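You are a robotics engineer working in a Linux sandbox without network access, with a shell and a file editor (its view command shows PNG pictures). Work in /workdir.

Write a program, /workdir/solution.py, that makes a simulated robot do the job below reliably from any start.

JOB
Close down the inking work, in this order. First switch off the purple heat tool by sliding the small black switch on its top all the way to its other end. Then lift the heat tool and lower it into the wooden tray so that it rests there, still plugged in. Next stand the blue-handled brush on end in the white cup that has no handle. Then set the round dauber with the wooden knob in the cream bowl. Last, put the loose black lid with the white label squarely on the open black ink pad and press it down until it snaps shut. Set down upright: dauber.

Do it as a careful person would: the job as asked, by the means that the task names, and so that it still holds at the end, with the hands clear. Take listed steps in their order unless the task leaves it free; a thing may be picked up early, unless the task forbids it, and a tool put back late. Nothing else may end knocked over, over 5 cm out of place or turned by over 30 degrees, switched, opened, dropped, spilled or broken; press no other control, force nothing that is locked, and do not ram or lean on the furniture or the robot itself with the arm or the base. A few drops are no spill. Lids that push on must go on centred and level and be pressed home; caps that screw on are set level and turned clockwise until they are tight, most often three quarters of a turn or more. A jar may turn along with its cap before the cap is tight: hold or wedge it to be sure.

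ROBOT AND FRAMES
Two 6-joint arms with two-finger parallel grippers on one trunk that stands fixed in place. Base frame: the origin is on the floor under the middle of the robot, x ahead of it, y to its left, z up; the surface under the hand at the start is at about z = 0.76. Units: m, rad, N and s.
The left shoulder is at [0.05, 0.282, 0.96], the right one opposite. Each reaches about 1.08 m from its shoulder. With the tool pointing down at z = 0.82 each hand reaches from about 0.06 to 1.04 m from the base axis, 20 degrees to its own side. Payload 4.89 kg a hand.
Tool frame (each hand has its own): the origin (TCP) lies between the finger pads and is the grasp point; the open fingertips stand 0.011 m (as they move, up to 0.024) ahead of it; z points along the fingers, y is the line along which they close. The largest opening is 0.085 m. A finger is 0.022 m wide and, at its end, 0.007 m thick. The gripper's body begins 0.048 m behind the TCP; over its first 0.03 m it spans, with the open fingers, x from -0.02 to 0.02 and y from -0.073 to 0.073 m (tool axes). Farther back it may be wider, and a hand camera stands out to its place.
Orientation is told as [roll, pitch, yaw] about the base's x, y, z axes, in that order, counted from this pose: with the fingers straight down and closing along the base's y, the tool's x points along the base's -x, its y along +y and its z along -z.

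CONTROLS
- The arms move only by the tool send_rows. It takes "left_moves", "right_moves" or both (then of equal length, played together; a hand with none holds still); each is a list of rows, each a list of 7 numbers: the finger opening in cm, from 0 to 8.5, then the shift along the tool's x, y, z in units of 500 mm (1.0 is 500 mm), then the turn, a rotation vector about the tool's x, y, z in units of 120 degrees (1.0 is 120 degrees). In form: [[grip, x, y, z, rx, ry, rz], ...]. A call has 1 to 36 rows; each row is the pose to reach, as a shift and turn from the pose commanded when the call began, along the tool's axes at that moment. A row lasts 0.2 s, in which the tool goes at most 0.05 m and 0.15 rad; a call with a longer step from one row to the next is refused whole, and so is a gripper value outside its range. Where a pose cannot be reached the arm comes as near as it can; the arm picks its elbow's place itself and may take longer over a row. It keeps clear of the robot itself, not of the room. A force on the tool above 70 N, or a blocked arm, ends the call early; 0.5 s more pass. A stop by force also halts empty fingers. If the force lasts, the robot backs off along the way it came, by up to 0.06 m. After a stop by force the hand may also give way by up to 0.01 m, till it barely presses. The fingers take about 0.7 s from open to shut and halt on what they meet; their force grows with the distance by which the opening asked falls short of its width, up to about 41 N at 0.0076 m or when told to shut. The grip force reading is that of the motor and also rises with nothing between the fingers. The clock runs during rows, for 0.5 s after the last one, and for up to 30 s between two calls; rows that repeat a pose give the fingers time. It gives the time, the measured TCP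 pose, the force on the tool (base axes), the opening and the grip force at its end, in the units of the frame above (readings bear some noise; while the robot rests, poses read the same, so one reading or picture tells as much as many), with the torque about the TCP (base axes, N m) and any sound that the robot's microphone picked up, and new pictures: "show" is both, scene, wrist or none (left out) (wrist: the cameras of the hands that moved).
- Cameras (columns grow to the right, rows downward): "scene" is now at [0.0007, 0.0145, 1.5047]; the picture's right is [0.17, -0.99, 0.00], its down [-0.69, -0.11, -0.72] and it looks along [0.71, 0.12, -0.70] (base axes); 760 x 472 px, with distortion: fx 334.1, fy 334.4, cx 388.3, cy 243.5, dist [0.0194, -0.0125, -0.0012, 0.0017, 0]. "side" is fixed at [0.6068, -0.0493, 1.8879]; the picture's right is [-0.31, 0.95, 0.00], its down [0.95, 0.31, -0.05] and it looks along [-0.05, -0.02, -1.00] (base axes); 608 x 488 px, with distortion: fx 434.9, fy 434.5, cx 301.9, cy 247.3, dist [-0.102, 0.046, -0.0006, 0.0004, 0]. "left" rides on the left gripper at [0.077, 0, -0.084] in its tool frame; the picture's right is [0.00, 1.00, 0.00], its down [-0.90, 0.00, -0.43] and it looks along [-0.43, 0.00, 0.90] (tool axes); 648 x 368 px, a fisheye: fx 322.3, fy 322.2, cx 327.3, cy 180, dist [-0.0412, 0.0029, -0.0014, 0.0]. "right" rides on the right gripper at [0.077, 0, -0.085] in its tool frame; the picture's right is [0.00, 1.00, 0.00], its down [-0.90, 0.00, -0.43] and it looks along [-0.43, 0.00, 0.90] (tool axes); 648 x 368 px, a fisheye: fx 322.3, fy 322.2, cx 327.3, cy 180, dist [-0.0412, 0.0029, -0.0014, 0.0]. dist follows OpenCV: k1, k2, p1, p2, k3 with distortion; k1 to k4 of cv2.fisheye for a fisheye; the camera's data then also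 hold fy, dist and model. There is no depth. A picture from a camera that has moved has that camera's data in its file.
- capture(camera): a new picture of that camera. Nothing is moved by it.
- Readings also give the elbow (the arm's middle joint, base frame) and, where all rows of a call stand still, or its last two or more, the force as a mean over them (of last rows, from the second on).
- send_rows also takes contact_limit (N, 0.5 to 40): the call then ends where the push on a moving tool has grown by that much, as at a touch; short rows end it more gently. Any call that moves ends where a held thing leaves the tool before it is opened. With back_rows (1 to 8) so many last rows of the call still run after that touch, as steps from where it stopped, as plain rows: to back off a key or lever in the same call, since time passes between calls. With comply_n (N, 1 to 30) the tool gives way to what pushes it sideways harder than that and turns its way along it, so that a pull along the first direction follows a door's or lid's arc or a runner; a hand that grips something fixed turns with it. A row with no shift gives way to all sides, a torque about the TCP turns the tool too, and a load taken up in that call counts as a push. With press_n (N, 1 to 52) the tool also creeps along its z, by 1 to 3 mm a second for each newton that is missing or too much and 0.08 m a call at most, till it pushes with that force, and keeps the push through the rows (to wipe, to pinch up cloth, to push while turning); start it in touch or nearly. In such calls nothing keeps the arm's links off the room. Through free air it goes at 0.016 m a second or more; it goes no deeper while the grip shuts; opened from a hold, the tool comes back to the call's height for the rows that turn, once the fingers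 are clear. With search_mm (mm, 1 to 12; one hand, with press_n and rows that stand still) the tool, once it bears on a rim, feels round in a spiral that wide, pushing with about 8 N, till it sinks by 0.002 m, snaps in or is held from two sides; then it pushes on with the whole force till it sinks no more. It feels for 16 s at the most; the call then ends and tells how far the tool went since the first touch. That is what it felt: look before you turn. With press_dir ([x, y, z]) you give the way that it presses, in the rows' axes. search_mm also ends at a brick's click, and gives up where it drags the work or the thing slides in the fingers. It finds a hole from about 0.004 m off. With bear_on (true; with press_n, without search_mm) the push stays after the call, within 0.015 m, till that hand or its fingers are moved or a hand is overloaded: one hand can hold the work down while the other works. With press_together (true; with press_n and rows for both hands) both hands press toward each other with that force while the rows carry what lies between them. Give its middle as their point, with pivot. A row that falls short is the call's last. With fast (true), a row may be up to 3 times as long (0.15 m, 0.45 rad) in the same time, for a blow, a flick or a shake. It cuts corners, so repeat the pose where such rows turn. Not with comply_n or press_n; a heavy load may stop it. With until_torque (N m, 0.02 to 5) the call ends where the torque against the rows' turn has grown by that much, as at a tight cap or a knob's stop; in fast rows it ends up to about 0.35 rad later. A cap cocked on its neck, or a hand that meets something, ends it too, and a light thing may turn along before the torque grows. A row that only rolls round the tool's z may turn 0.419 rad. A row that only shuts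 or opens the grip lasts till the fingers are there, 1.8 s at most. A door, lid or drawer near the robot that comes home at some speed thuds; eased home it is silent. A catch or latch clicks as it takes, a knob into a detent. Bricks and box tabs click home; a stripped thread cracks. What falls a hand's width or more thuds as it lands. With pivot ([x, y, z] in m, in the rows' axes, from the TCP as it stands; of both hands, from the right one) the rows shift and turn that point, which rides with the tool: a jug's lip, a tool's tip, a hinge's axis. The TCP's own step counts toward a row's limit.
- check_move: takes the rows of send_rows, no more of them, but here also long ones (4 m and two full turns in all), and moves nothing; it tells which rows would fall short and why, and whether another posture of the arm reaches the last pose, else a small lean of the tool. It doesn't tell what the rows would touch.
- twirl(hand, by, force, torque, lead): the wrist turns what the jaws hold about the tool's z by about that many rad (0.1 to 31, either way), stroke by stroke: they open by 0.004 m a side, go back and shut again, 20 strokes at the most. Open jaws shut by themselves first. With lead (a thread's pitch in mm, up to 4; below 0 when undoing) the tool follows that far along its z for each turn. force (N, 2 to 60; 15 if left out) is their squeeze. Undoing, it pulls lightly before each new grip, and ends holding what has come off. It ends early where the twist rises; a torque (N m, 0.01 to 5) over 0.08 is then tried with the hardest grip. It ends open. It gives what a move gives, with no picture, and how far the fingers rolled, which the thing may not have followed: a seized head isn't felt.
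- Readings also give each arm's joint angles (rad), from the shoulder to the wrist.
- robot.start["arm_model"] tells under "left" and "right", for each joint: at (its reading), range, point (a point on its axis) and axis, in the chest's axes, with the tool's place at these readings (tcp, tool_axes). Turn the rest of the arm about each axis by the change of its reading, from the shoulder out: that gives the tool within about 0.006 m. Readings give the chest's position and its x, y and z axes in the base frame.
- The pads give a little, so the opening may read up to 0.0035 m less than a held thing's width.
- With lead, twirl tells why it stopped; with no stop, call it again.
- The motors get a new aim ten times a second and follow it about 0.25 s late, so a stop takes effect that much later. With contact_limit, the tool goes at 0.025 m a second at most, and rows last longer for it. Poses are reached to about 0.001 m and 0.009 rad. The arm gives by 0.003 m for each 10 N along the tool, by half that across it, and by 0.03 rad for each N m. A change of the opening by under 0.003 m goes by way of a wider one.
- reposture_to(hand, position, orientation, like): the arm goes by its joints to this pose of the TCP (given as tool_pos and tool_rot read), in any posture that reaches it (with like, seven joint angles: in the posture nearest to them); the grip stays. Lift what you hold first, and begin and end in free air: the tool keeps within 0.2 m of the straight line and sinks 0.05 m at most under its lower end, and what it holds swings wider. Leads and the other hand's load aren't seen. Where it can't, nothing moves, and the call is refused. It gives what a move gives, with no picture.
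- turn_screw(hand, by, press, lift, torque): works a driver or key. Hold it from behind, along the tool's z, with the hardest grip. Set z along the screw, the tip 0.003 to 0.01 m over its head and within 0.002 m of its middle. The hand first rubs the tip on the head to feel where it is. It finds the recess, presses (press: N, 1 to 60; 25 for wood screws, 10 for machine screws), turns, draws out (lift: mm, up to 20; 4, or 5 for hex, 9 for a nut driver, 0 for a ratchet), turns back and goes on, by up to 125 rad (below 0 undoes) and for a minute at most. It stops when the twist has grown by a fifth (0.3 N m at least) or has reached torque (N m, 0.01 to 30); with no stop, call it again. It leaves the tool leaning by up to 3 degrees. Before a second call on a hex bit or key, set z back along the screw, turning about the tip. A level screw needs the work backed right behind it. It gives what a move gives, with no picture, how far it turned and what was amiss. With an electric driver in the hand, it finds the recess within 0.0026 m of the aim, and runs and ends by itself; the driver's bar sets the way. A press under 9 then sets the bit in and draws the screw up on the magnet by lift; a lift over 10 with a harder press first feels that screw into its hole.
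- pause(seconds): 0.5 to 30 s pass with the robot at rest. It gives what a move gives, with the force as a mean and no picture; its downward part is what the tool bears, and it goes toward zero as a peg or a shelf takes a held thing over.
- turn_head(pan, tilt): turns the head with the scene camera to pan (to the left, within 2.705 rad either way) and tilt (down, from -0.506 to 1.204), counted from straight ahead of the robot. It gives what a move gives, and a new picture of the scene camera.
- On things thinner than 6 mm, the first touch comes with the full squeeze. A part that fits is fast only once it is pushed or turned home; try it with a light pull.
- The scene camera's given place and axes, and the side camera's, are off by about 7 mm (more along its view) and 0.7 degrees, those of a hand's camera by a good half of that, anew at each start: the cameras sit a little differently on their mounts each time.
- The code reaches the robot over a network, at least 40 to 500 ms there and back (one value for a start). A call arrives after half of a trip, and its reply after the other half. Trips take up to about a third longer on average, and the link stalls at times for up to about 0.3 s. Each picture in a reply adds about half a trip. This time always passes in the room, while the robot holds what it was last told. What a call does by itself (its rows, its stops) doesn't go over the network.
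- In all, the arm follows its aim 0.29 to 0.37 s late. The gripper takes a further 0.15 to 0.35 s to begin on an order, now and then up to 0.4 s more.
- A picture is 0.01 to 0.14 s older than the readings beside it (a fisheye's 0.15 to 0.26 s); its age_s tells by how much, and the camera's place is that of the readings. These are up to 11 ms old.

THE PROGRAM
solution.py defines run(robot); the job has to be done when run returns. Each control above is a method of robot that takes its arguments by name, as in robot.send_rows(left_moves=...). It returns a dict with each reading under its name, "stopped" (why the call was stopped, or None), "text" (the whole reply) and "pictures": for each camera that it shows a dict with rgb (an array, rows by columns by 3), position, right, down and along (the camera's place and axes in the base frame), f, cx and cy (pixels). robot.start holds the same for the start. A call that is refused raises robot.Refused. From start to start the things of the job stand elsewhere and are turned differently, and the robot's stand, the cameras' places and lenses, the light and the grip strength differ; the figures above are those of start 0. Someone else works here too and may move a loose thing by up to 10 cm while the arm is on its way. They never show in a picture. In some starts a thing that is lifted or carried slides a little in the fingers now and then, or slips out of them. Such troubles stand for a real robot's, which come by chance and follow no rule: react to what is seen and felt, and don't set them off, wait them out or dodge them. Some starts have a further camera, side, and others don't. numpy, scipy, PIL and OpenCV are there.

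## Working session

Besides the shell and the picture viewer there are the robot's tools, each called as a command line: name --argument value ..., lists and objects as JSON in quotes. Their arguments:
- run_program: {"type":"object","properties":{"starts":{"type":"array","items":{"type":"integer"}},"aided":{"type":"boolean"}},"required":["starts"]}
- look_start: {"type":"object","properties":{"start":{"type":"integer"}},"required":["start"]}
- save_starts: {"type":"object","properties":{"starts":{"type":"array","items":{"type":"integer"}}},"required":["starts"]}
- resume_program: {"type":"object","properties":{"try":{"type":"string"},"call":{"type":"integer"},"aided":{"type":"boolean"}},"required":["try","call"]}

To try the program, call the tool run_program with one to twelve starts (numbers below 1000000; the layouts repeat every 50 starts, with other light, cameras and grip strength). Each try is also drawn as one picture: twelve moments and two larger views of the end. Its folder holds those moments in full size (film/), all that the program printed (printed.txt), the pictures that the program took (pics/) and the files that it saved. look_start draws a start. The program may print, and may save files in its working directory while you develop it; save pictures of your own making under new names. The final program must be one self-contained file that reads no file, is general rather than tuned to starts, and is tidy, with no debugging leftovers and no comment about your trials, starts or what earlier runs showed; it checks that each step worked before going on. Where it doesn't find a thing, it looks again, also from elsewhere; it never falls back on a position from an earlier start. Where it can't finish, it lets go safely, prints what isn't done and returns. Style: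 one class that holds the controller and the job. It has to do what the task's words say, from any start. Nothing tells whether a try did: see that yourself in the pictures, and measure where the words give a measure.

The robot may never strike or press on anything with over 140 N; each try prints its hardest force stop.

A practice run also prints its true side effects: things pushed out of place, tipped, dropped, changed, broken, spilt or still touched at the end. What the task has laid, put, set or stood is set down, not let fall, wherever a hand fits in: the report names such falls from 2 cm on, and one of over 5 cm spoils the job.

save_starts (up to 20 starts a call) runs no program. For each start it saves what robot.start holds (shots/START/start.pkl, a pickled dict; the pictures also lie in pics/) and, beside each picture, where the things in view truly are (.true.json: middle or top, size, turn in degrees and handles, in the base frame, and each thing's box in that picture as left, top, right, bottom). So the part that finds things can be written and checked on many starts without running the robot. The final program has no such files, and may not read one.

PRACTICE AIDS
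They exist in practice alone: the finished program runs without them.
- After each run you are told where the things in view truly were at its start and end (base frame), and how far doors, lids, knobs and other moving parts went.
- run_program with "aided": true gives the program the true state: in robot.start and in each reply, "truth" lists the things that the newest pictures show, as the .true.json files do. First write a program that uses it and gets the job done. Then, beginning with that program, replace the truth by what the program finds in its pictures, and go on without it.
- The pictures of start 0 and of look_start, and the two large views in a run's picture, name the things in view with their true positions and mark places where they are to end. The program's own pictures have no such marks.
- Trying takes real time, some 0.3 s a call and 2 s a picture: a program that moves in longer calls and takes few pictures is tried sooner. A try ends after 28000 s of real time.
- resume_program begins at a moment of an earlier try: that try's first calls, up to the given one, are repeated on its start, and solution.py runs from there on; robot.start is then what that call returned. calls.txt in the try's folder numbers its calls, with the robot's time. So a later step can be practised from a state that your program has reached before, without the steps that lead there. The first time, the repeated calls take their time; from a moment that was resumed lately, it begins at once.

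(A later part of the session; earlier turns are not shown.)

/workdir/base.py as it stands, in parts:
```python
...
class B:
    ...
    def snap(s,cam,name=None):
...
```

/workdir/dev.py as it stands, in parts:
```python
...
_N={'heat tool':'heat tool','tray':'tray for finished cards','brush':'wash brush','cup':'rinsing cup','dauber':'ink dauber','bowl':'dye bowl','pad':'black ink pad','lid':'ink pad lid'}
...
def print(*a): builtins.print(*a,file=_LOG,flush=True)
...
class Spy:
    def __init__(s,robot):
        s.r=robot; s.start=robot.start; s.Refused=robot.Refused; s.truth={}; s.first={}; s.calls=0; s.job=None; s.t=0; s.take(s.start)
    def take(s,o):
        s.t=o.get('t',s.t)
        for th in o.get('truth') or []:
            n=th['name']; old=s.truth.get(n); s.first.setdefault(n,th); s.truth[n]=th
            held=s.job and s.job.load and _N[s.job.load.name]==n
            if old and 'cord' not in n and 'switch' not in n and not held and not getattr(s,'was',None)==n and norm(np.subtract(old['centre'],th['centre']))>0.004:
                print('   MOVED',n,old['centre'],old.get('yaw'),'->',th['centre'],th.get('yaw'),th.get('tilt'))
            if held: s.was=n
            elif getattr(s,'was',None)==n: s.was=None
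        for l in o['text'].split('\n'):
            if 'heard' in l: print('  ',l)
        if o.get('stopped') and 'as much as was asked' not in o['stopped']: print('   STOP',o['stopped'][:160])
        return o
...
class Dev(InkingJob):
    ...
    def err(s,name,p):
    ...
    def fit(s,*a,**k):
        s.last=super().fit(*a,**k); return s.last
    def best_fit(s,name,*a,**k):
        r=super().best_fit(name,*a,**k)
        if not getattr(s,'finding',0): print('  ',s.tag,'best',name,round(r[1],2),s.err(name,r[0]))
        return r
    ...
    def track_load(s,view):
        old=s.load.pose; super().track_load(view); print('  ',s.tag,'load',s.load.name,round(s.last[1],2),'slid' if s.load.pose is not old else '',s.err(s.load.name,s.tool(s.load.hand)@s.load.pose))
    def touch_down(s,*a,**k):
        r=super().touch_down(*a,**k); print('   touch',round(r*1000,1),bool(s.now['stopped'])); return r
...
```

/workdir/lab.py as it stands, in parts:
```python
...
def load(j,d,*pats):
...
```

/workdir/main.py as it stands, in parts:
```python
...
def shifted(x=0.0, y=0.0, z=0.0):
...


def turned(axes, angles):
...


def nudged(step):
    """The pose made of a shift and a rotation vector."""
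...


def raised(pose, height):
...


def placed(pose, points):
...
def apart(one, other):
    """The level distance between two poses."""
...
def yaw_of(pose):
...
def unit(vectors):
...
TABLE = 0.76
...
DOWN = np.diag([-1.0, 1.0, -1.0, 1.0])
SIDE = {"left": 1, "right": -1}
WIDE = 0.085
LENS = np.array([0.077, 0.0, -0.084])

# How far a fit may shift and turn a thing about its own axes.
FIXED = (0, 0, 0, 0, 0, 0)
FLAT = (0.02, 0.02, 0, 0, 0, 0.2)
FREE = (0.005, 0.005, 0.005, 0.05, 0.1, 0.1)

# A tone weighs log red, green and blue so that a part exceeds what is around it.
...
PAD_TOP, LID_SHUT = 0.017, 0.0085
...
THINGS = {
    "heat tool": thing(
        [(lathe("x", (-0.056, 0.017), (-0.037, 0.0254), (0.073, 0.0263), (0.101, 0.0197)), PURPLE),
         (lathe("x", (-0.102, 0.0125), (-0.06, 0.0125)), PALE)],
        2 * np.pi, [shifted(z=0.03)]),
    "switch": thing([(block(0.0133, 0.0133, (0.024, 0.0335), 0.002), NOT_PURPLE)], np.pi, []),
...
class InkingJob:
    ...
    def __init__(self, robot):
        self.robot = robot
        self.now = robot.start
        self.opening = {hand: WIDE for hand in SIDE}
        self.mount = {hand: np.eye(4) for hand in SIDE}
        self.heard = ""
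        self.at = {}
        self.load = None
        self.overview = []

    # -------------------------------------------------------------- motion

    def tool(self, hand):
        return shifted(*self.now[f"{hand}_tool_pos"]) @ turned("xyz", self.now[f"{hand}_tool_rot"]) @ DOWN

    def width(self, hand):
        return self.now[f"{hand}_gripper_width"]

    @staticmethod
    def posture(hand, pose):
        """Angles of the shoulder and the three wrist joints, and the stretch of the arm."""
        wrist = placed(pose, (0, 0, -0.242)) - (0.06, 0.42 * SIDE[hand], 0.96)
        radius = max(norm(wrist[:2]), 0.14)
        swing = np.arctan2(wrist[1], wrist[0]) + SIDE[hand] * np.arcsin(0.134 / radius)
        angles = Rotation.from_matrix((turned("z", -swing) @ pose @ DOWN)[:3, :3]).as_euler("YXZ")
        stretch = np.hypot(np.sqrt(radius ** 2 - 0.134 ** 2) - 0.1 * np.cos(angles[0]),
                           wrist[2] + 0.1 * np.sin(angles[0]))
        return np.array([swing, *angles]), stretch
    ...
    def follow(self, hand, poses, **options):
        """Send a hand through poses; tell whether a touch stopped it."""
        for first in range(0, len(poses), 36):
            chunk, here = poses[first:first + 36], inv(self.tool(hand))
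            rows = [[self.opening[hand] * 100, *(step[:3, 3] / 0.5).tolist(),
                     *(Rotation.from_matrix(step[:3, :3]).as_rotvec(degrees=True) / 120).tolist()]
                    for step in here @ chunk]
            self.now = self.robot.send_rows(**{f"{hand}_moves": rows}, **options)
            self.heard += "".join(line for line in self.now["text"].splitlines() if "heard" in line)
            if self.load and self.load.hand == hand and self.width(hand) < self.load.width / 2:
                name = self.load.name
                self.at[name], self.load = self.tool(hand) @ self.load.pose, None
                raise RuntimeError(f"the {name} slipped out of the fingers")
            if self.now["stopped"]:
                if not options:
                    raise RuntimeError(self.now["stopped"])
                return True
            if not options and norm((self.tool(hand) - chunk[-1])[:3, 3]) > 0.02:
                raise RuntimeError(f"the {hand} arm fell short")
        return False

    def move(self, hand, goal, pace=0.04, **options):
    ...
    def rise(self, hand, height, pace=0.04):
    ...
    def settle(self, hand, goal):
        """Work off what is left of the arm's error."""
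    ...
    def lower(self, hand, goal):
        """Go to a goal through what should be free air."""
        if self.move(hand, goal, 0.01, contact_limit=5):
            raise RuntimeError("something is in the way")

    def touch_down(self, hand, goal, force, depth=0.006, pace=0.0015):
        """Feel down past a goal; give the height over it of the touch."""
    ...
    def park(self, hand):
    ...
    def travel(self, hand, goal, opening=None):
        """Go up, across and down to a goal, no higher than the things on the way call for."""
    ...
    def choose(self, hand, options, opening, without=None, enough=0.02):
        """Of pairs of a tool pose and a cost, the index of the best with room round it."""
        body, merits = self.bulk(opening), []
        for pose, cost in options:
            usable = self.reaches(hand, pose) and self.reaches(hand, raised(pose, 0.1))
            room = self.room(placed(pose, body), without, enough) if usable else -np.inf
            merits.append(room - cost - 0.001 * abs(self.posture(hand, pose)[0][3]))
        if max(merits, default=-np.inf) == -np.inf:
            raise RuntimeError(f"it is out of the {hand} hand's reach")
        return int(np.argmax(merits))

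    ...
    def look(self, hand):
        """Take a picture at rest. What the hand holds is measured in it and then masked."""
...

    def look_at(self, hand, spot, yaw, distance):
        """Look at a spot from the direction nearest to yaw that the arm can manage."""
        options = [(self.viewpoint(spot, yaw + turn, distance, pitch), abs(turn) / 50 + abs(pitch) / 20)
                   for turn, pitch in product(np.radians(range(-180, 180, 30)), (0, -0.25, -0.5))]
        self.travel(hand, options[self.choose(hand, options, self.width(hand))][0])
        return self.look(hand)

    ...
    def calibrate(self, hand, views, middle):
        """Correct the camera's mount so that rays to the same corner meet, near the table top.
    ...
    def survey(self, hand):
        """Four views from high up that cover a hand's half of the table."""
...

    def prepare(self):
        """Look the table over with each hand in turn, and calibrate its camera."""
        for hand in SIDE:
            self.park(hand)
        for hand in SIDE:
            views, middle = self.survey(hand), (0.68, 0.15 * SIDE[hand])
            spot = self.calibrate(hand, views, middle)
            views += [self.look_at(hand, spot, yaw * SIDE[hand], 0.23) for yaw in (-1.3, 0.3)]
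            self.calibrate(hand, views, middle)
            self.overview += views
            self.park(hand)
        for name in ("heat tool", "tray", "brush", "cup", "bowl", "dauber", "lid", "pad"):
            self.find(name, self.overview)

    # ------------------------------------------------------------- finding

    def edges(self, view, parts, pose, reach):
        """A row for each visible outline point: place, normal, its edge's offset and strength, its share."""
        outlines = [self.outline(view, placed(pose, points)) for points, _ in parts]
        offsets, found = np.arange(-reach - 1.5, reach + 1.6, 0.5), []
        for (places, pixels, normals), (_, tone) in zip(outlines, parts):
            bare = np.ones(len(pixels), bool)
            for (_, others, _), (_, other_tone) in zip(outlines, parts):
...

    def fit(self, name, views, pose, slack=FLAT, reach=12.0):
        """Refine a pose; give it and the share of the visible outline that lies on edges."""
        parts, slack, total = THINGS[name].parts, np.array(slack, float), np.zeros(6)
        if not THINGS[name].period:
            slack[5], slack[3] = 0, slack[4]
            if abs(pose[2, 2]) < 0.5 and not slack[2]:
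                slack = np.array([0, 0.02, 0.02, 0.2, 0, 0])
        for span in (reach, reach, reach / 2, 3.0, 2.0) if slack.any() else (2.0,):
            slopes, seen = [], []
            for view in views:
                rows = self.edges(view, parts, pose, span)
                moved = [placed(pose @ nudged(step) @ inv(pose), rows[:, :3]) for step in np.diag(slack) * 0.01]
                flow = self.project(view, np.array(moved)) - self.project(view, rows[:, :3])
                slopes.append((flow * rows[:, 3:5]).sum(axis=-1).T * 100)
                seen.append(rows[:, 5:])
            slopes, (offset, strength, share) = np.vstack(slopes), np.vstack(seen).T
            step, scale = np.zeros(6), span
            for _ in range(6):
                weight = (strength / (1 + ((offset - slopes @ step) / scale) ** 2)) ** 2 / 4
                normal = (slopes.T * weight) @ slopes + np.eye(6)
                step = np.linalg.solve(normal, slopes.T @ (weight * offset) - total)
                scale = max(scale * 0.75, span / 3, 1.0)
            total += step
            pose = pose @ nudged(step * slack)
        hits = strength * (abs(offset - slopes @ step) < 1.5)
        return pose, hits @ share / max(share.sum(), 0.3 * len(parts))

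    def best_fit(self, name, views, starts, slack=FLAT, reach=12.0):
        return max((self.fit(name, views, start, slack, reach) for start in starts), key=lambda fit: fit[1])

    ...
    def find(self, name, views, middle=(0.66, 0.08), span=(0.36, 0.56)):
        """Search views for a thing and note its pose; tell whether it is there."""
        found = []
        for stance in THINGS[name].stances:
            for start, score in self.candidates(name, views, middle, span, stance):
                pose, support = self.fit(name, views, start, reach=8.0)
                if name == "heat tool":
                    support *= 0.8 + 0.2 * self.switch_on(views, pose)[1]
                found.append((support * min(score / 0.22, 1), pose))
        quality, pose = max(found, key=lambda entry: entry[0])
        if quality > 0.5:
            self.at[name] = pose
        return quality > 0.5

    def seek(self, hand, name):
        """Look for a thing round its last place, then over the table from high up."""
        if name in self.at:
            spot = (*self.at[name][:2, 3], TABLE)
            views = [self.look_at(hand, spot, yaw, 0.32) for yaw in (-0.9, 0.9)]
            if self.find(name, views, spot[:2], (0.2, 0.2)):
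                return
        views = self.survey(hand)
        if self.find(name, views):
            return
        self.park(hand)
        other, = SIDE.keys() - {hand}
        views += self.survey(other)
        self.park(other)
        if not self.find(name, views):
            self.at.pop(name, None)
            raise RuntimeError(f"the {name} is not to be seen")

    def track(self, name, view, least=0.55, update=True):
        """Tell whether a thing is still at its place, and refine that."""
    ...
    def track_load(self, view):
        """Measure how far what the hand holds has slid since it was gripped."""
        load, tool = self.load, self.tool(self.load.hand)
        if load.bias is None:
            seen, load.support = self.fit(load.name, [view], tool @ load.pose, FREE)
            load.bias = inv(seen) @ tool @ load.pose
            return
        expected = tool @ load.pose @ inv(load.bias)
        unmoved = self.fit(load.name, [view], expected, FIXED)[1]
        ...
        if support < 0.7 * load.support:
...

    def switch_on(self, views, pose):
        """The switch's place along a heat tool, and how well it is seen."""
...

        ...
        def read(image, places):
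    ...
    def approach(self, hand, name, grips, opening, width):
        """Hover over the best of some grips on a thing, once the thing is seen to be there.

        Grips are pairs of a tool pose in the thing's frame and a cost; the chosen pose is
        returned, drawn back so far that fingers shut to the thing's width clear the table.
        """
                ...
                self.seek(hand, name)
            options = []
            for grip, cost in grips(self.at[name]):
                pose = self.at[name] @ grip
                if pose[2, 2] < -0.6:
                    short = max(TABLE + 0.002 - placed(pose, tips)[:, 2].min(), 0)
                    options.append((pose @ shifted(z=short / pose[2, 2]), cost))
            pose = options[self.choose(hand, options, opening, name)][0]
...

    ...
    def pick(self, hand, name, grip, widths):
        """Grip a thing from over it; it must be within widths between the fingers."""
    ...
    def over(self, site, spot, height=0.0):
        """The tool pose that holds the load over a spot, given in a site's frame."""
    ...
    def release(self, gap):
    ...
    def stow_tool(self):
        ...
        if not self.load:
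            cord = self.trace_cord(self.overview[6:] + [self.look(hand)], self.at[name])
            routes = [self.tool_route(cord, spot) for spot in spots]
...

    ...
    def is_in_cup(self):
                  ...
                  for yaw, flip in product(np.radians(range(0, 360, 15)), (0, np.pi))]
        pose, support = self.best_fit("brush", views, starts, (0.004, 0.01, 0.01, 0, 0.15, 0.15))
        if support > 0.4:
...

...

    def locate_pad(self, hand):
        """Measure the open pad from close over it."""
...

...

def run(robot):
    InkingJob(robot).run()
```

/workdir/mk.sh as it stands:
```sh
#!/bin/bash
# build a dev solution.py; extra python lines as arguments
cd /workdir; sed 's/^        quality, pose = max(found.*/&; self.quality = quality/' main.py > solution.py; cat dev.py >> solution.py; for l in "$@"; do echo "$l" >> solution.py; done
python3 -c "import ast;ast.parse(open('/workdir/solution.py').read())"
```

View /workdir/runs/010_start2/film.png

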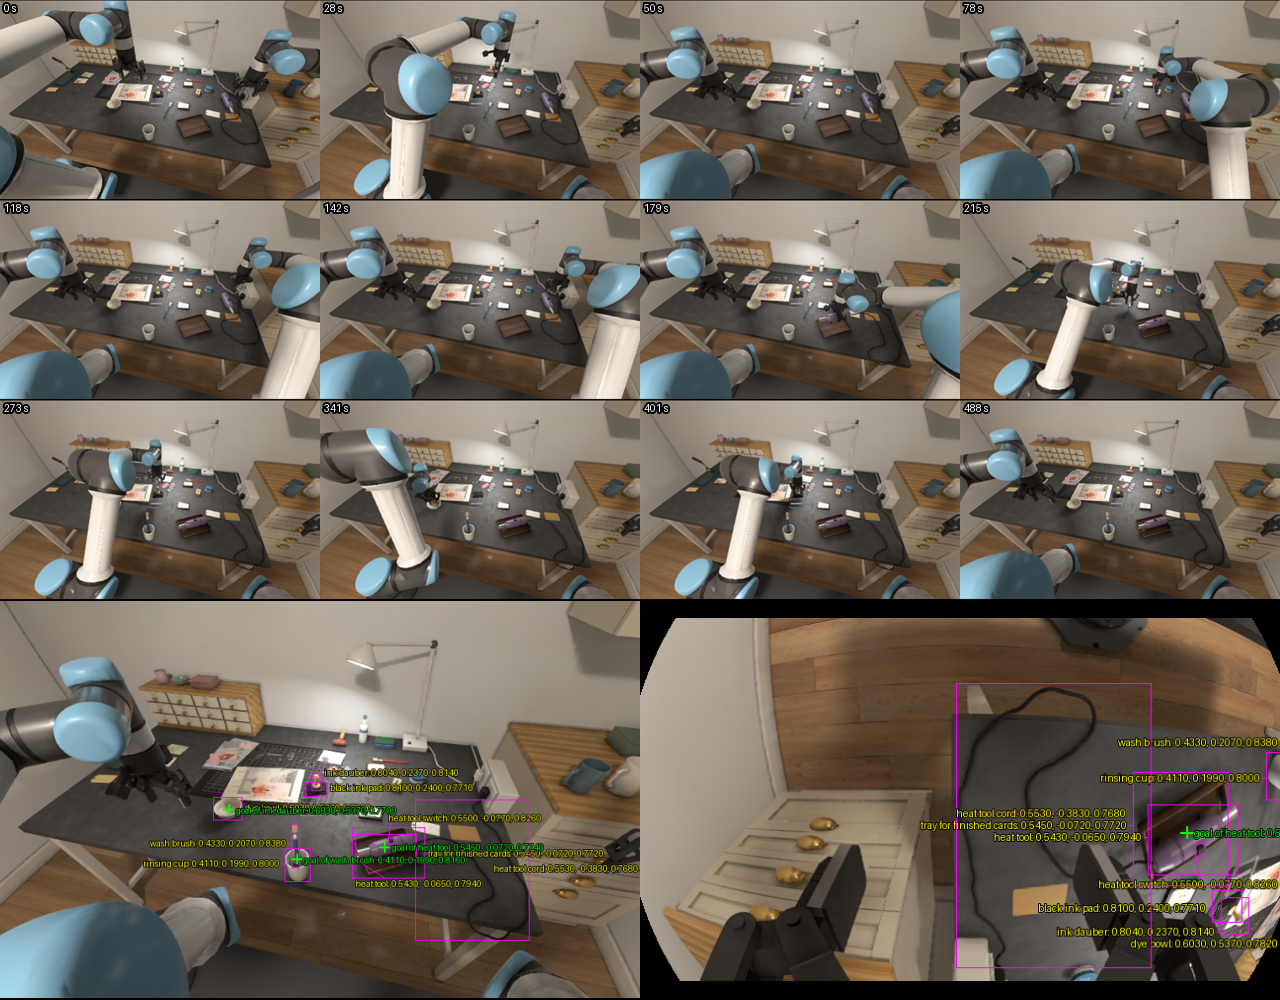

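```bash
cd /workdir && cp main.py main_v1.py && cat > ed.py <<'E'
def edit(*pairs, path='/workdir/main.py'):
    s=open(path).read()
    for a,b in pairs:
        if isinstance(a,tuple):
            i=s.index(a[0]); j=s.index(a[1],i); assert s.count(a[0])==1,a[0]; s=s[:i]+b+s[j:]
        else:
            assert s.count(a)==1,(s.count(a),a); s=s.replace(a,b)
    open(path,'w').write(s)
E
python3 - <<'E'
from ed import edit
edit(
('''# How far a fit may shift and turn a thing about its own axes.
FIXED = (0, 0, 0, 0, 0, 0)
FLAT = (0.02, 0.02, 0, 0, 0, 0.2)
FREE = (0.005, 0.005, 0.005, 0.05, 0.1, 0.1)
''','''# How far a fit may shift a thing along x, y, z and turn it about them.
FIXED = (0, 0, 0, 0, 0, 0)
FLAT = (0.02, 0.02, 0, 0, 0, 0.2)
FREE = (0.008, 0.008, 0.008, 0.1, 0.1, 0.1)
SLIDING = (0, 0, 0.005, 0, 0.1, 0)
'''),
('''        self.overview = []
''','''        self.blocked = []
'''),
('''                self.at[name], self.load = self.tool(hand) @ self.load.pose, None
                raise''','''                self.at[name] = shifted(*self.tool(hand)[:2, 3], TABLE) @ THINGS[name].stances[0]
                self.load = None
                raise'''),
('''        if self.move(hand, goal, 0.01, contact_limit=5):
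            raise''','''        if self.move(hand, goal, 0.01, contact_limit=5) and self.tool(hand)[2, 3] > goal[2, 3] + 0.003:
            self.blocked.append(self.tool(hand))
            raise'''),
('''            merits.append(room - cost -''','''            cost += 0.02 * sum(np.exp(-apart(pose, other) / 0.01 - norm((pose - other)[:3, :3])) for other in self.blocked)
            merits.append(room - cost -'''),
(('''    @staticmethod
    def viewpoint(''','''    def look_at('''),'''    def viewpoint(self, spot, yaw, distance, pitch=0.0):
        """The tool pose that has a spot in the clear upper part of the picture."""
        ahead = LENS + distance * unit(np.array([-0.16 if self.load else -0.27, 0, 1]))
        return shifted(*spot) @ turned("ZY", (yaw, pitch)) @ DOWN @ shifted(*-ahead)

'''),
(('''    def prepare(self):''','''    # ------------------------------------------------------------- finding'''),'''    def prepare(self):
        """Look the table over with each hand in turn, calibrate its camera and find the things."""
        overview = []
        for hand in SIDE:
            self.park(hand)
        for hand in SIDE:
            views, middle = self.survey(hand), (0.68, 0.15 * SIDE[hand])
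            spot = self.calibrate(hand, views, middle)
            views += [self.look_at(hand, spot, yaw * SIDE[hand], 0.23) for yaw in (-1.3, 0.3)]
            self.calibrate(hand, views, middle)
            overview += views
            self.park(hand)
        for name, model in THINGS.items():
            if model.stances:
                self.find(name, overview)

'''),
(('''    def fit(self,''','''        for span in (reach'''),'''    def fit(self, name, views, pose, slack=FLAT, reach=12.0, axes=None):
        """Refine a pose; give it and the share of the visible outline that lies on edges.

        The slack counts in the given axes, else in the base's axes at the thing's origin.
        """
        parts, slack, total = THINGS[name].parts, np.array(slack, float), np.zeros(6)
        axes = shifted(*pose[:3, 3]) if axes is None else axes
        if not THINGS[name].period and pose[2, 2] > 0.8:
            slack[5] = 0
'''),
('''[placed(pose @ nudged(step) @ inv(pose), rows''','''[placed(axes @ nudged(step) @ inv(axes), rows'''),
('''            pose = pose @ nudged(step * slack)
''','''            pose = axes @ nudged(step * slack) @ inv(axes) @ pose
'''),
('''starts, slack=FLAT, reach=12.0):
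        return max((self.fit(name, views, start, slack, reach) for''','''starts, *terms):
        return max((self.fit(name, views, start, *terms) for'''),
(('''                if name == "heat tool":
                    support *=''','''    def seek('''),'''                weight = min(score / 0.22, 1)
                if name == "heat tool":
                    weight *= 0.8 + 0.2 * self.switch_on(views, pose)[1]
                found.append((support, weight, pose))
        support, weight, pose = max(found, key=lambda entry: entry[0] * entry[1])
        if len(views) > 1:
            # It may lie on or lean against something else.
            propped, better = self.fit(name, views, pose, FREE)
            if better > max(support + 0.15, 0.6):
                pose, support = propped, better
        quality = support * weight
        if quality > 0.5:
            self.at[name] = pose
        return quality > 0.5

'''),
(('''        expected = tool @ load.pose @ inv(load.bias)''','''    def switch_on('''),'''        # Between the pads a thing can sink and swing about the line through them.
        axes = tool @ turned("y", np.arctan2(-tool[2, 0], -tool[2, 2]))
        expected = tool @ load.pose @ inv(load.bias)
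        unmoved = self.fit(load.name, [view], expected, FIXED)[1]
        starts = [axes @ shifted(z=sunk) @ turned("y", swung) @ inv(axes) @ expected
                  for sunk, swung in product((0, 0.006, -0.006, 0.012), (0, -0.15, 0.15))]
        seen, support = self.best_fit(load.name, [view], starts, SLIDING, 12.0, axes)
        if support > max(unmoved + 0.1, 0.6 * load.support):
            load.pose = inv(tool) @ seen @ load.bias

'''),
('''drawn back so far that fingers shut to the thing's width clear the table.''','''drawn back so far that fingers shut to the thing's width clear what it lies on.'''),
('''            options = []
            for grip, cost in grips(self.at[name]):
                pose = self.at[name] @ grip
                if pose[2, 2] < -0.6:
                    short = max(TABLE + 0.002 - placed(pose, tips)[:, 2].min(), 0)
''','''            options, body = [], placed(self.at[name], THINGS[name].cloud)
            for grip, cost in grips(self.at[name]):
                pose = self.at[name] @ grip
                floor = body[norm(body[:, :2] - pose[:2, 3], axis=1) < 0.04, 2].min()
                if pose[2, 2] < -0.6:
                    short = max(max(floor, TABLE) + 0.002 - placed(pose, tips)[:, 2].min(), 0)
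'''),
('''self.overview[6:] + [self.look(hand)]''','''self.survey(hand)'''),
('''(0.004, 0.01, 0.01, 0, 0.15, 0.15))''','''FREE)'''),
(('''    def locate_pad(''','''def run(robot)'''),'''    def locate_pad(self, hand, spots):
        """Measure the open pad from close over it, with the hand turned as for one of the spots."""
        for _ in range(3):
            if "pad" in self.at:
                goals = [self.over("pad", spot) for spot in spots]
                goal = goals[self.choose(hand, [(goal, 0) for goal in goals], WIDE, "pad")]
                felt = placed(self.at["pad"], (0, 0, PAD_TOP))
                view = self.look_at(hand, felt, yaw_of(goal @ DOWN), 0.17)
                if self.find("pad", [view], felt[:2], (0.03, 0.03)) and norm(self.at["pad"][:2, 3] - felt[:2]) < 0.01:
                    return min(spots, key=lambda spot: norm((self.over("pad", spot) - goal)[:3, :3]))
            self.seek(hand, "pad")
        raise RuntimeError("the pad does not stay in its place")

    def close_pad(self):
        """Lower the lid onto the pad and press, a little to one side or the other if it does not snap."""
        hand = "left"
        if not self.load:
            self.pick(hand, "lid", self.approach(hand, "lid", self.lid_grips, 0.081, 0.069), (0.063, 0.073))
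            self.rise(hand, 0.04, 0.015)
        spot = self.locate_pad(hand, [shifted(z=LID_SHUT) @ turned("z", flip) for flip in (0, np.pi)])
        self.travel(hand, self.over("pad", spot, 0.04))
        self.lower(hand, self.over("pad", spot, 0.016))
        self.look(hand)
        self.heard = ""
        for x, y in ((0, 0), (1, 0), (-1, 0), (0, 1), (0, -1)):
            goal = self.over("pad", shifted(x * 0.0017, y * 0.0017) @ spot)
            self.settle(hand, raised(goal, 0.01))
            if self.touch_down(hand, goal, 4, pace=0.001) < -0.004:
                raise RuntimeError("the lid did not meet the pad")
            self.follow(hand, [self.tool(hand)] * 8, press_n=18)
            self.rise(hand, 0.008)
            if "snap" in self.heard:
                self.release(0.013)
                self.rise(hand, 0.05)
                return
            self.rise(hand, 0.008)
        raise RuntimeError("the lid does not snap shut")

    def is_shut(self):
        if "snap" not in self.heard or not self.track("lid", self.look("left")):
            return False
        return apart(self.at["lid"], self.at["pad"]) < 0.008

    # ------------------------------------------------------------- the job

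    def safely(self, action, *arguments):
        """What an action gives, or False if it runs into trouble."""
        try:
            result = action(*arguments)
        except (RuntimeError, self.robot.Refused) as trouble:
            print(f"Trouble: {trouble}.")
            return False
        return result is None or result

    def attempt(self, act, is_done):
        """Do a step until it is seen to be done; tell whether it is."""
        for _ in range(5):
            self.safely(act)
            if not self.load and self.safely(is_done):
                return True
        if self.load:
            self.safely(self.put_back)
        return False

    def run(self):
        steps = [("right", "switch off the heat tool", self.switch_off, self.is_switched_off),
                 ("right", "lay the heat tool in the tray", self.stow_tool, self.is_in_tray),
                 ("left", "stand the brush in the cup", self.stand_brush, self.is_in_cup),
                 ("left", "set the dauber in the bowl", self.set_dauber, self.is_in_bowl),
                 ("left", "shut the ink pad with its lid", self.close_pad, self.is_shut)]
        self.safely(self.prepare) or self.safely(self.prepare)
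        while steps:
            hand, _, act, is_done = steps[0]
            done = self.attempt(act, is_done)
            if done:
                steps.pop(0)
            if not (done and steps and steps[0][0] == hand):
                self.safely(self.park, hand)
            if not done:
                break
        for _, wording, _, _ in steps:
            print(f"Not done: {wording}.")


'''),
)
edit(
('''            n=th['name']; old=''','''            n=th['name']
            if n=='ink pad lid':
                if s.other is None and th['centre'][2]>0.772 and th['centre'][0]>0.88: s.other=th['centre']
                if s.other is not None and norm(np.subtract(s.other,th['centre']))<0.01: continue
            old='''),
('''s.job=None; s.t=0;''','''s.job=None; s.t=0; s.other=None;'''),
('''        old=s.load.pose; super().track_load(view); print('  ',s.tag,'load',s.load.name,round(s.last[1],2),'slid' if s.load.pose is not old else '',s.err(s.load.name,s.tool(s.load.hand)@s.load.pose))
''','''        L=s.load; old=L.pose; s.finding=1; super().track_load(view); s.finding=0; T=s.tool(L.hand); t=s.robot.truth[_N[L.name]]
        c=placed(inv(T),t['centre']); L.c0=getattr(L,'c0',c); L.p0=getattr(L,'p0',L.pose); d=L.pose@inv(L.p0)
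        print('  ',s.tag,'load',L.name,round(s.sup,2),'SLID' if L.pose is not old else '',s.err(L.name,T@L.pose),'true',(c-L.c0)*1000,'est',d[:3,3]*1000,round(np.degrees(np.arctan2(d[0,2],d[2,2])),1))
'''),
('''s.last=super().fit(*a,**k); return''','''s.last=super().fit(*a,**k); s.sup=s.last[1]; return'''),
('''        r=super().best_fit(name,*a,**k)
''','''        r=super().best_fit(name,*a,**k); s.sup=r[1]
'''),
path='dev.py')
E
sed -i 's|sed .s/^        quality, pose = max(found.\*/&; self.quality = quality/.|sed '"'"'s/^        quality = support \\* weight/\&; self.quality = quality/'"'"'|' mk.sh; cat mk.sh; ./mk.sh; grep -n "self.quality" solution.py
cat > lg.sh <<'E'
#!/bin/bash
# short digest of run folders
for d in "$@"; do echo "== $d"; grep -E "Trouble|MOVED|STOP|SLID|False|END (kraft|white|pink|square|scrap|black|rins|dye|tray)|Not done|Error|cpu" $d/log.txt | grep -v "touch .* False" | cut -c1-190 | head -${N:-30}; done
E
chmod +x lg.sh
```

```text
#!/bin/bash
# build a dev solution.py; extra python lines as arguments
cd /workdir; sed 's/^        quality = support \* weight/&; self.quality = quality/' main.py > solution.py; cat dev.py >> solution.py; for l in "$@"; do echo "$l" >> solution.py; done
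python3 -c "import ast;ast.parse(open('/workdir/solution.py').read())"
587:        quality = support * weight; self.quality = quality
```

run_program --starts '[2,6,8,10,1,5]' --aided true

```text
start 2: the program ran to its end; ended at 695 s after 327 calls; force stops 0; side effects: none; picture: runs/011_start2/film.png
truly, at the start (base frame, m): heat tool switch middle [0.805, -0.321, 0.82], slid to 0.012 (shut 0.0, open 0.012); heat tool middle [0.804, -0.322, 0.788], turned 11.0 degrees; tray for finished cards middle [0.545, -0.072, 0.772], turned -61.0 degrees; wash brush middle [0.649, 0.126, 0.765], turned 172.0 degrees; rinsing cup middle [0.411, 0.199, 0.8], turned -81.0 degrees; ink dauber middle [0.81, 0.241, 0.814], turned -90.0 degrees; dye bowl middle [0.603, 0.537, 0.782], turned -87.0 degrees; black ink pad middle [0.81, 0.241, 0.771], turned -74.0 degrees; kraft backing card middle [0.685, -0.35, 0.76], turned -86.0 degrees; white tag middle [0.69, -0.21, 0.76], turned -96.0 degrees; heat tool cord middle [0.695, -0.389, 0.768]; heat tool plug middle [0.845, -0.423, 0.835], turned 180.0 degrees; ink pad lid middle [0.72, 0.01, 0.766], turned -90.0 degrees; square acrylic block middle [0.702, 0.228, 0.77], turned -77.0 degrees; task lamp plug middle [0.955, -0.423, 0.835], turned 180.0 degrees; long lettering stamp middle [0.702, 0.228, 0.764], turned 103.0 degrees
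truly, at the end (base frame, m): heat tool switch middle [0.549, -0.077, 0.826], slid to 0.0 (shut 0.0, open 0.012); heat tool middle [0.543, -0.065, 0.794], turned -61.0 degrees; tray for finished cards middle [0.545, -0.072, 0.772], turned -61.0 degrees; wash brush middle [0.433, 0.206, 0.838], turned -164.0 degrees; rinsing cup middle [0.411, 0.199, 0.8], turned -81.0 degrees; ink dauber middle [0.598, 0.534, 0.802], turned -60.0 degrees; dye bowl middle [0.603, 0.537, 0.782], turned -87.0 degrees; black ink pad middle [0.81, 0.241, 0.771], turned -74.0 degrees; heat tool cord middle [0.555, -0.38, 0.767]
truly, parts that move: heat tool switch slides from 0 (shut) to 12 (open) mm: 12 at the start, -0 to 12 on the way, 0 at the end

start 6: the program ran to its end; ended at 765 s after 372 calls; force stops 0; side effects: none; picture: runs/011_start6/film.png
truly, at the start (base frame, m): heat tool switch middle [0.8, -0.312, 0.82], slid to 0.012 (shut 0.0, open 0.012); heat tool middle [0.799, -0.312, 0.788], turned 38.0 degrees; tray for finished cards middle [0.516, -0.163, 0.772], turned -172.0 degrees; wash brush middle [0.526, 0.012, 0.765], turned 140.0 degrees; rinsing cup middle [0.581, 0.255, 0.8], turned -119.0 degrees; ink dauber middle [0.81, 0.191, 0.814], turned -90.0 degrees; dye bowl middle [0.448, 0.398, 0.782], turned -21.0 degrees; black ink pad middle [0.81, 0.191, 0.771], turned -74.0 degrees; heat tool cord middle [0.708, -0.404, 0.765]; heat tool plug middle [0.845, -0.473, 0.835], turned 180.0 degrees; kraft backing card middle [0.685, -0.4, 0.76], turned -86.0 degrees; square acrylic block middle [0.702, 0.178, 0.77], turned -77.0 degrees; long lettering stamp middle [0.702, 0.178, 0.764], turned 103.0 degrees; white tag middle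 [0.69, -0.26, 0.76], turned -96.0 degrees; pink ledger card middle [0.766, 0.383, 0.763], turned -82.0 degrees; task lamp plug middle [0.955, -0.473, 0.835], turned 180.0 degrees
truly, at the end (base frame, m): heat tool switch middle [0.522, -0.162, 0.826], slid to 0.0 (shut 0.0, open 0.012); heat tool middle [0.509, -0.164, 0.794], turned 9.0 degrees; tray for finished cards middle [0.516, -0.163, 0.772], turned -172.0 degrees; wash brush middle [0.604, 0.256, 0.838], turned -179.0 degrees; rinsing cup middle [0.581, 0.255, 0.8], turned -119.0 degrees; ink dauber middle [0.444, 0.398, 0.802], turned -90.0 degrees; dye bowl middle [0.448, 0.398, 0.782], turned -21.0 degrees; black ink pad middle [0.81, 0.192, 0.771], turned -73.0 degrees; heat tool cord middle [0.586, -0.4, 0.765]
truly, parts that move: heat tool switch slides from 0 (shut) to 12 (open) mm: 12 at the start, -0 to 12 on the way, 0 at the end

start 8: the program ran to its end; ended at 636 s after 364 calls; force stops 0; side effects: none; picture: runs/011_start8/film.png
truly, at the start (base frame, m): heat tool switch middle [0.86, -0.351, 0.82], slid to 0.012 (shut 0.0, open 0.012); heat tool middle [0.861, -0.351, 0.788], turned -167.0 degrees; tray for finished cards middle [0.583, -0.233, 0.772], turned -10.0 degrees; wash brush middle [0.517, 0.046, 0.765], turned -56.0 degrees; rinsing cup middle [0.66, -0.068, 0.8], turned -89.0 degrees; ink dauber middle [0.86, 0.141, 0.814], turned -90.0 degrees; dye bowl middle [0.543, 0.284, 0.782], turned -142.0 degrees; black ink pad middle [0.86, 0.141, 0.771], turned -74.0 degrees; white tag middle [0.74, -0.31, 0.76], turned -96.0 degrees; heat tool cord middle [0.612, -0.485, 0.765]; ink pad lid middle [0.77, -0.09, 0.766], turned -90.0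 degrees; kraft backing card middle [0.735, -0.45, 0.76], turned -86.0 degrees; square acrylic block middle [0.752, 0.128, 0.77], turned -77.0 degrees; long lettering stamp middle [0.752, 0.128, 0.764], turned 103.0 degrees
truly, at the end (base frame, m): heat tool switch middle [0.584, -0.23, 0.828], slid to 0.0 (shut 0.0, open 0.012); heat tool middle [0.596, -0.232, 0.796], turned 170.0 degrees; tray for finished cards middle [0.584, -0.233, 0.772], turned -10.0 degrees; wash brush middle [0.64, -0.089, 0.848], turned -133.0 degrees; rinsing cup middle [0.66, -0.068, 0.8], turned -89.0 degrees; ink dauber middle [0.538, 0.283, 0.802], turned -90.0 degrees; dye bowl middle [0.543, 0.284, 0.782], turned -142.0 degrees; black ink pad middle [0.862, 0.144, 0.771], turned -72.0 degrees; heat tool cord middle [0.531, -0.454, 0.76]
truly, parts that move: heat tool switch slides from 0 (shut) to 12 (open) mm: 12 at the start, -0 to 12 on the way, 0 at the end

start 10: the program ran to its end; ended at 669 s after 318 calls; force stops 0; side effects: none; picture: runs/011_start10/film.png
truly, at the start (base frame, m): heat tool switch middle [0.873, -0.41, 0.82], slid to 0.012 (shut 0.0, open 0.012); heat tool middle [0.872, -0.411, 0.788], turned 29.0 degrees; tray for finished cards middle [0.63, -0.185, 0.772], turned 86.0 degrees; wash brush middle [0.587, 0.1, 0.765], turned 111.0 degrees; rinsing cup middle [0.463, -0.101, 0.8], turned 63.0 degrees; ink dauber middle [0.859, 0.141, 0.814], turned -90.0 degrees; dye bowl middle [0.528, 0.298, 0.782], turned 85.0 degrees; black ink pad middle [0.859, 0.141, 0.771], turned -74.0 degrees; square acrylic block middle [0.752, 0.129, 0.77], turned -77.0 degrees; long lettering stamp middle [0.752, 0.129, 0.764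], turned 103.0 degrees; ink pad lid middle [0.77, -0.09, 0.766], turned -90.0 degrees; pink ledger card middle [0.815, 0.333, 0.763], turned -82.0 degrees
truly, at the end (base frame, m): heat tool switch middle [0.628, -0.19, 0.826], slid to -0.0 (shut 0.0, open 0.012); heat tool middle [0.629, -0.177, 0.794], turned -94.0 degrees; tray for finished cards middle [0.63, -0.184, 0.772], turned 86.0 degrees; wash brush middle [0.482, -0.117, 0.839], turned -43.0 degrees; rinsing cup middle [0.463, -0.101, 0.8], turned 63.0 degrees; ink dauber middle [0.524, 0.298, 0.802], turned -90.0 degrees; dye bowl middle [0.528, 0.298, 0.782], turned 85.0 degrees; black ink pad middle [0.861, 0.139, 0.771], turned -73.0 degrees; heat tool cord middle [0.626, -0.464, 0.767]; kraft backing card middle [0.638, -0.4, 0.76], turned -138.0 degrees
truly, parts that move: heat tool switch slides from 0 (shut) to 12 (open) mm: 12 at the start, -0 to 12 on the way, -0 at the end

start 1: the program ran to its end; ended at 590 s after 341 calls; force stops 0; side effects: none; picture: runs/011_start1/film.png
truly, at the start (base frame, m): heat tool switch middle [0.796, -0.243, 0.82], slid to 0.012 (shut 0.0, open 0.012); heat tool middle [0.796, -0.244, 0.788], turned 83.0 degrees; tray for finished cards middle [0.57, -0.202, 0.773], turned -164.0 degrees; wash brush middle [0.578, -0.028, 0.765], turned 2.0 degrees; rinsing cup middle [0.572, 0.098, 0.8], turned -2.0 degrees; ink dauber middle [0.81, 0.191, 0.814], turned -90.0 degrees; dye bowl middle [0.413, 0.179, 0.782], turned -86.0 degrees; black ink pad middle [0.81, 0.191, 0.771], turned -74.0 degrees; white tag middle [0.69, -0.26, 0.76], turned -96.0 degrees; square acrylic block middle [0.702, 0.178, 0.77], turned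 -77.0 degrees; long lettering stamp middle [0.702, 0.178, 0.764], turned 103.0 degrees; heat tool cord middle [0.689, -0.37, 0.766]; ink pad lid middle [0.72, -0.04, 0.766], turned -90.0 degrees; kraft backing card middle [0.685, -0.4, 0.76], turned -86.0 degrees; pink ledger card middle [0.766, 0.383, 0.763], turned -82.0 degrees
truly, at the end (base frame, m): heat tool switch middle [0.576, -0.201, 0.826], slid to 0.0 (shut 0.0, open 0.012); heat tool middle [0.563, -0.205, 0.794], turned 18.0 degrees; tray for finished cards middle [0.57, -0.202, 0.773], turned -163.0 degrees; wash brush middle [0.596, 0.097, 0.838], turned -2.0 degrees; rinsing cup middle [0.572, 0.098, 0.8], turned -2.0 degrees; ink dauber middle [0.408, 0.179, 0.802], turned -90.0 degrees; dye bowl middle [0.413, 0.179, 0.782], turned -86.0 degrees; black ink pad middle [0.81, 0.191, 0.771], turned -74.0 degrees; heat tool cord middle [0.613, -0.411, 0.767]; kraft backing card middle [0.658, -0.405, 0.76], turned -69.0 degrees
truly, parts that move: heat tool switch slides from 0 (shut) to 12 (open) mm: 12 at the start, -0 to 12 on the way, 0 at the end

start 5: the program ran to its end; ended at 586 s after 329 calls; force stops 0; side effects: none; picture: runs/011_start5/film.png
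truly, at the start (base frame, m): heat tool switch middle [0.762, -0.228, 0.82], slid to 0.012 (shut 0.0, open 0.012); heat tool middle [0.761, -0.228, 0.788], turned 42.0 degrees; tray for finished cards middle [0.503, -0.098, 0.772], turned -135.0 degrees; wash brush middle [0.35, 0.308, 0.765], turned -90.0 degrees; rinsing cup middle [0.517, 0.23, 0.8], turned -174.0 degrees; ink dauber middle [0.759, 0.241, 0.814], turned -90.0 degrees; dye bowl middle [0.432, 0.417, 0.782], turned -83.0 degrees; black ink pad middle [0.759, 0.241, 0.771], turned -74.0 degrees; square acrylic block middle [0.652, 0.229, 0.77], turned -77.0 degrees; long lettering stamp middle [0.652, 0.229, 0.764], turned 103.0 degrees; white tag middle [0.64, -0.21, 0.76], turned -96.0 degrees; pink ledger card middle [0.715, 0.433, 0.763], turned -82.0 degrees; ink pad lid middle [0.67, 0.01, 0.766], turned -90.0 degrees; heat tool cord middle [0.665, -0.336, 0.765]
truly, at the end (base frame, m): heat tool switch middle [0.51, -0.092, 0.831], slid to 0.0 (shut 0.0, open 0.012); heat tool middle [0.501, -0.1, 0.799], turned 45.0 degrees; tray for finished cards middle [0.504, -0.097, 0.772], turned -135.0 degrees; wash brush middle [0.542, 0.231, 0.839], turned 0.0 degrees; rinsing cup middle [0.517, 0.23, 0.8], turned -174.0 degrees; ink dauber middle [0.426, 0.417, 0.802], turned -90.0 degrees; dye bowl middle [0.432, 0.417, 0.782], turned -83.0 degrees; black ink pad middle [0.759, 0.241, 0.771], turned -73.0 degrees; heat tool cord middle [0.567, -0.312, 0.767]; kraft backing card middle [0.635, -0.35, 0.76], turned -86.0 degrees
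truly, parts that move: heat tool switch slides from 0 (shut) to 12 (open) mm: 12 at the start, -0 to 12 on the way, 0 at the end
```

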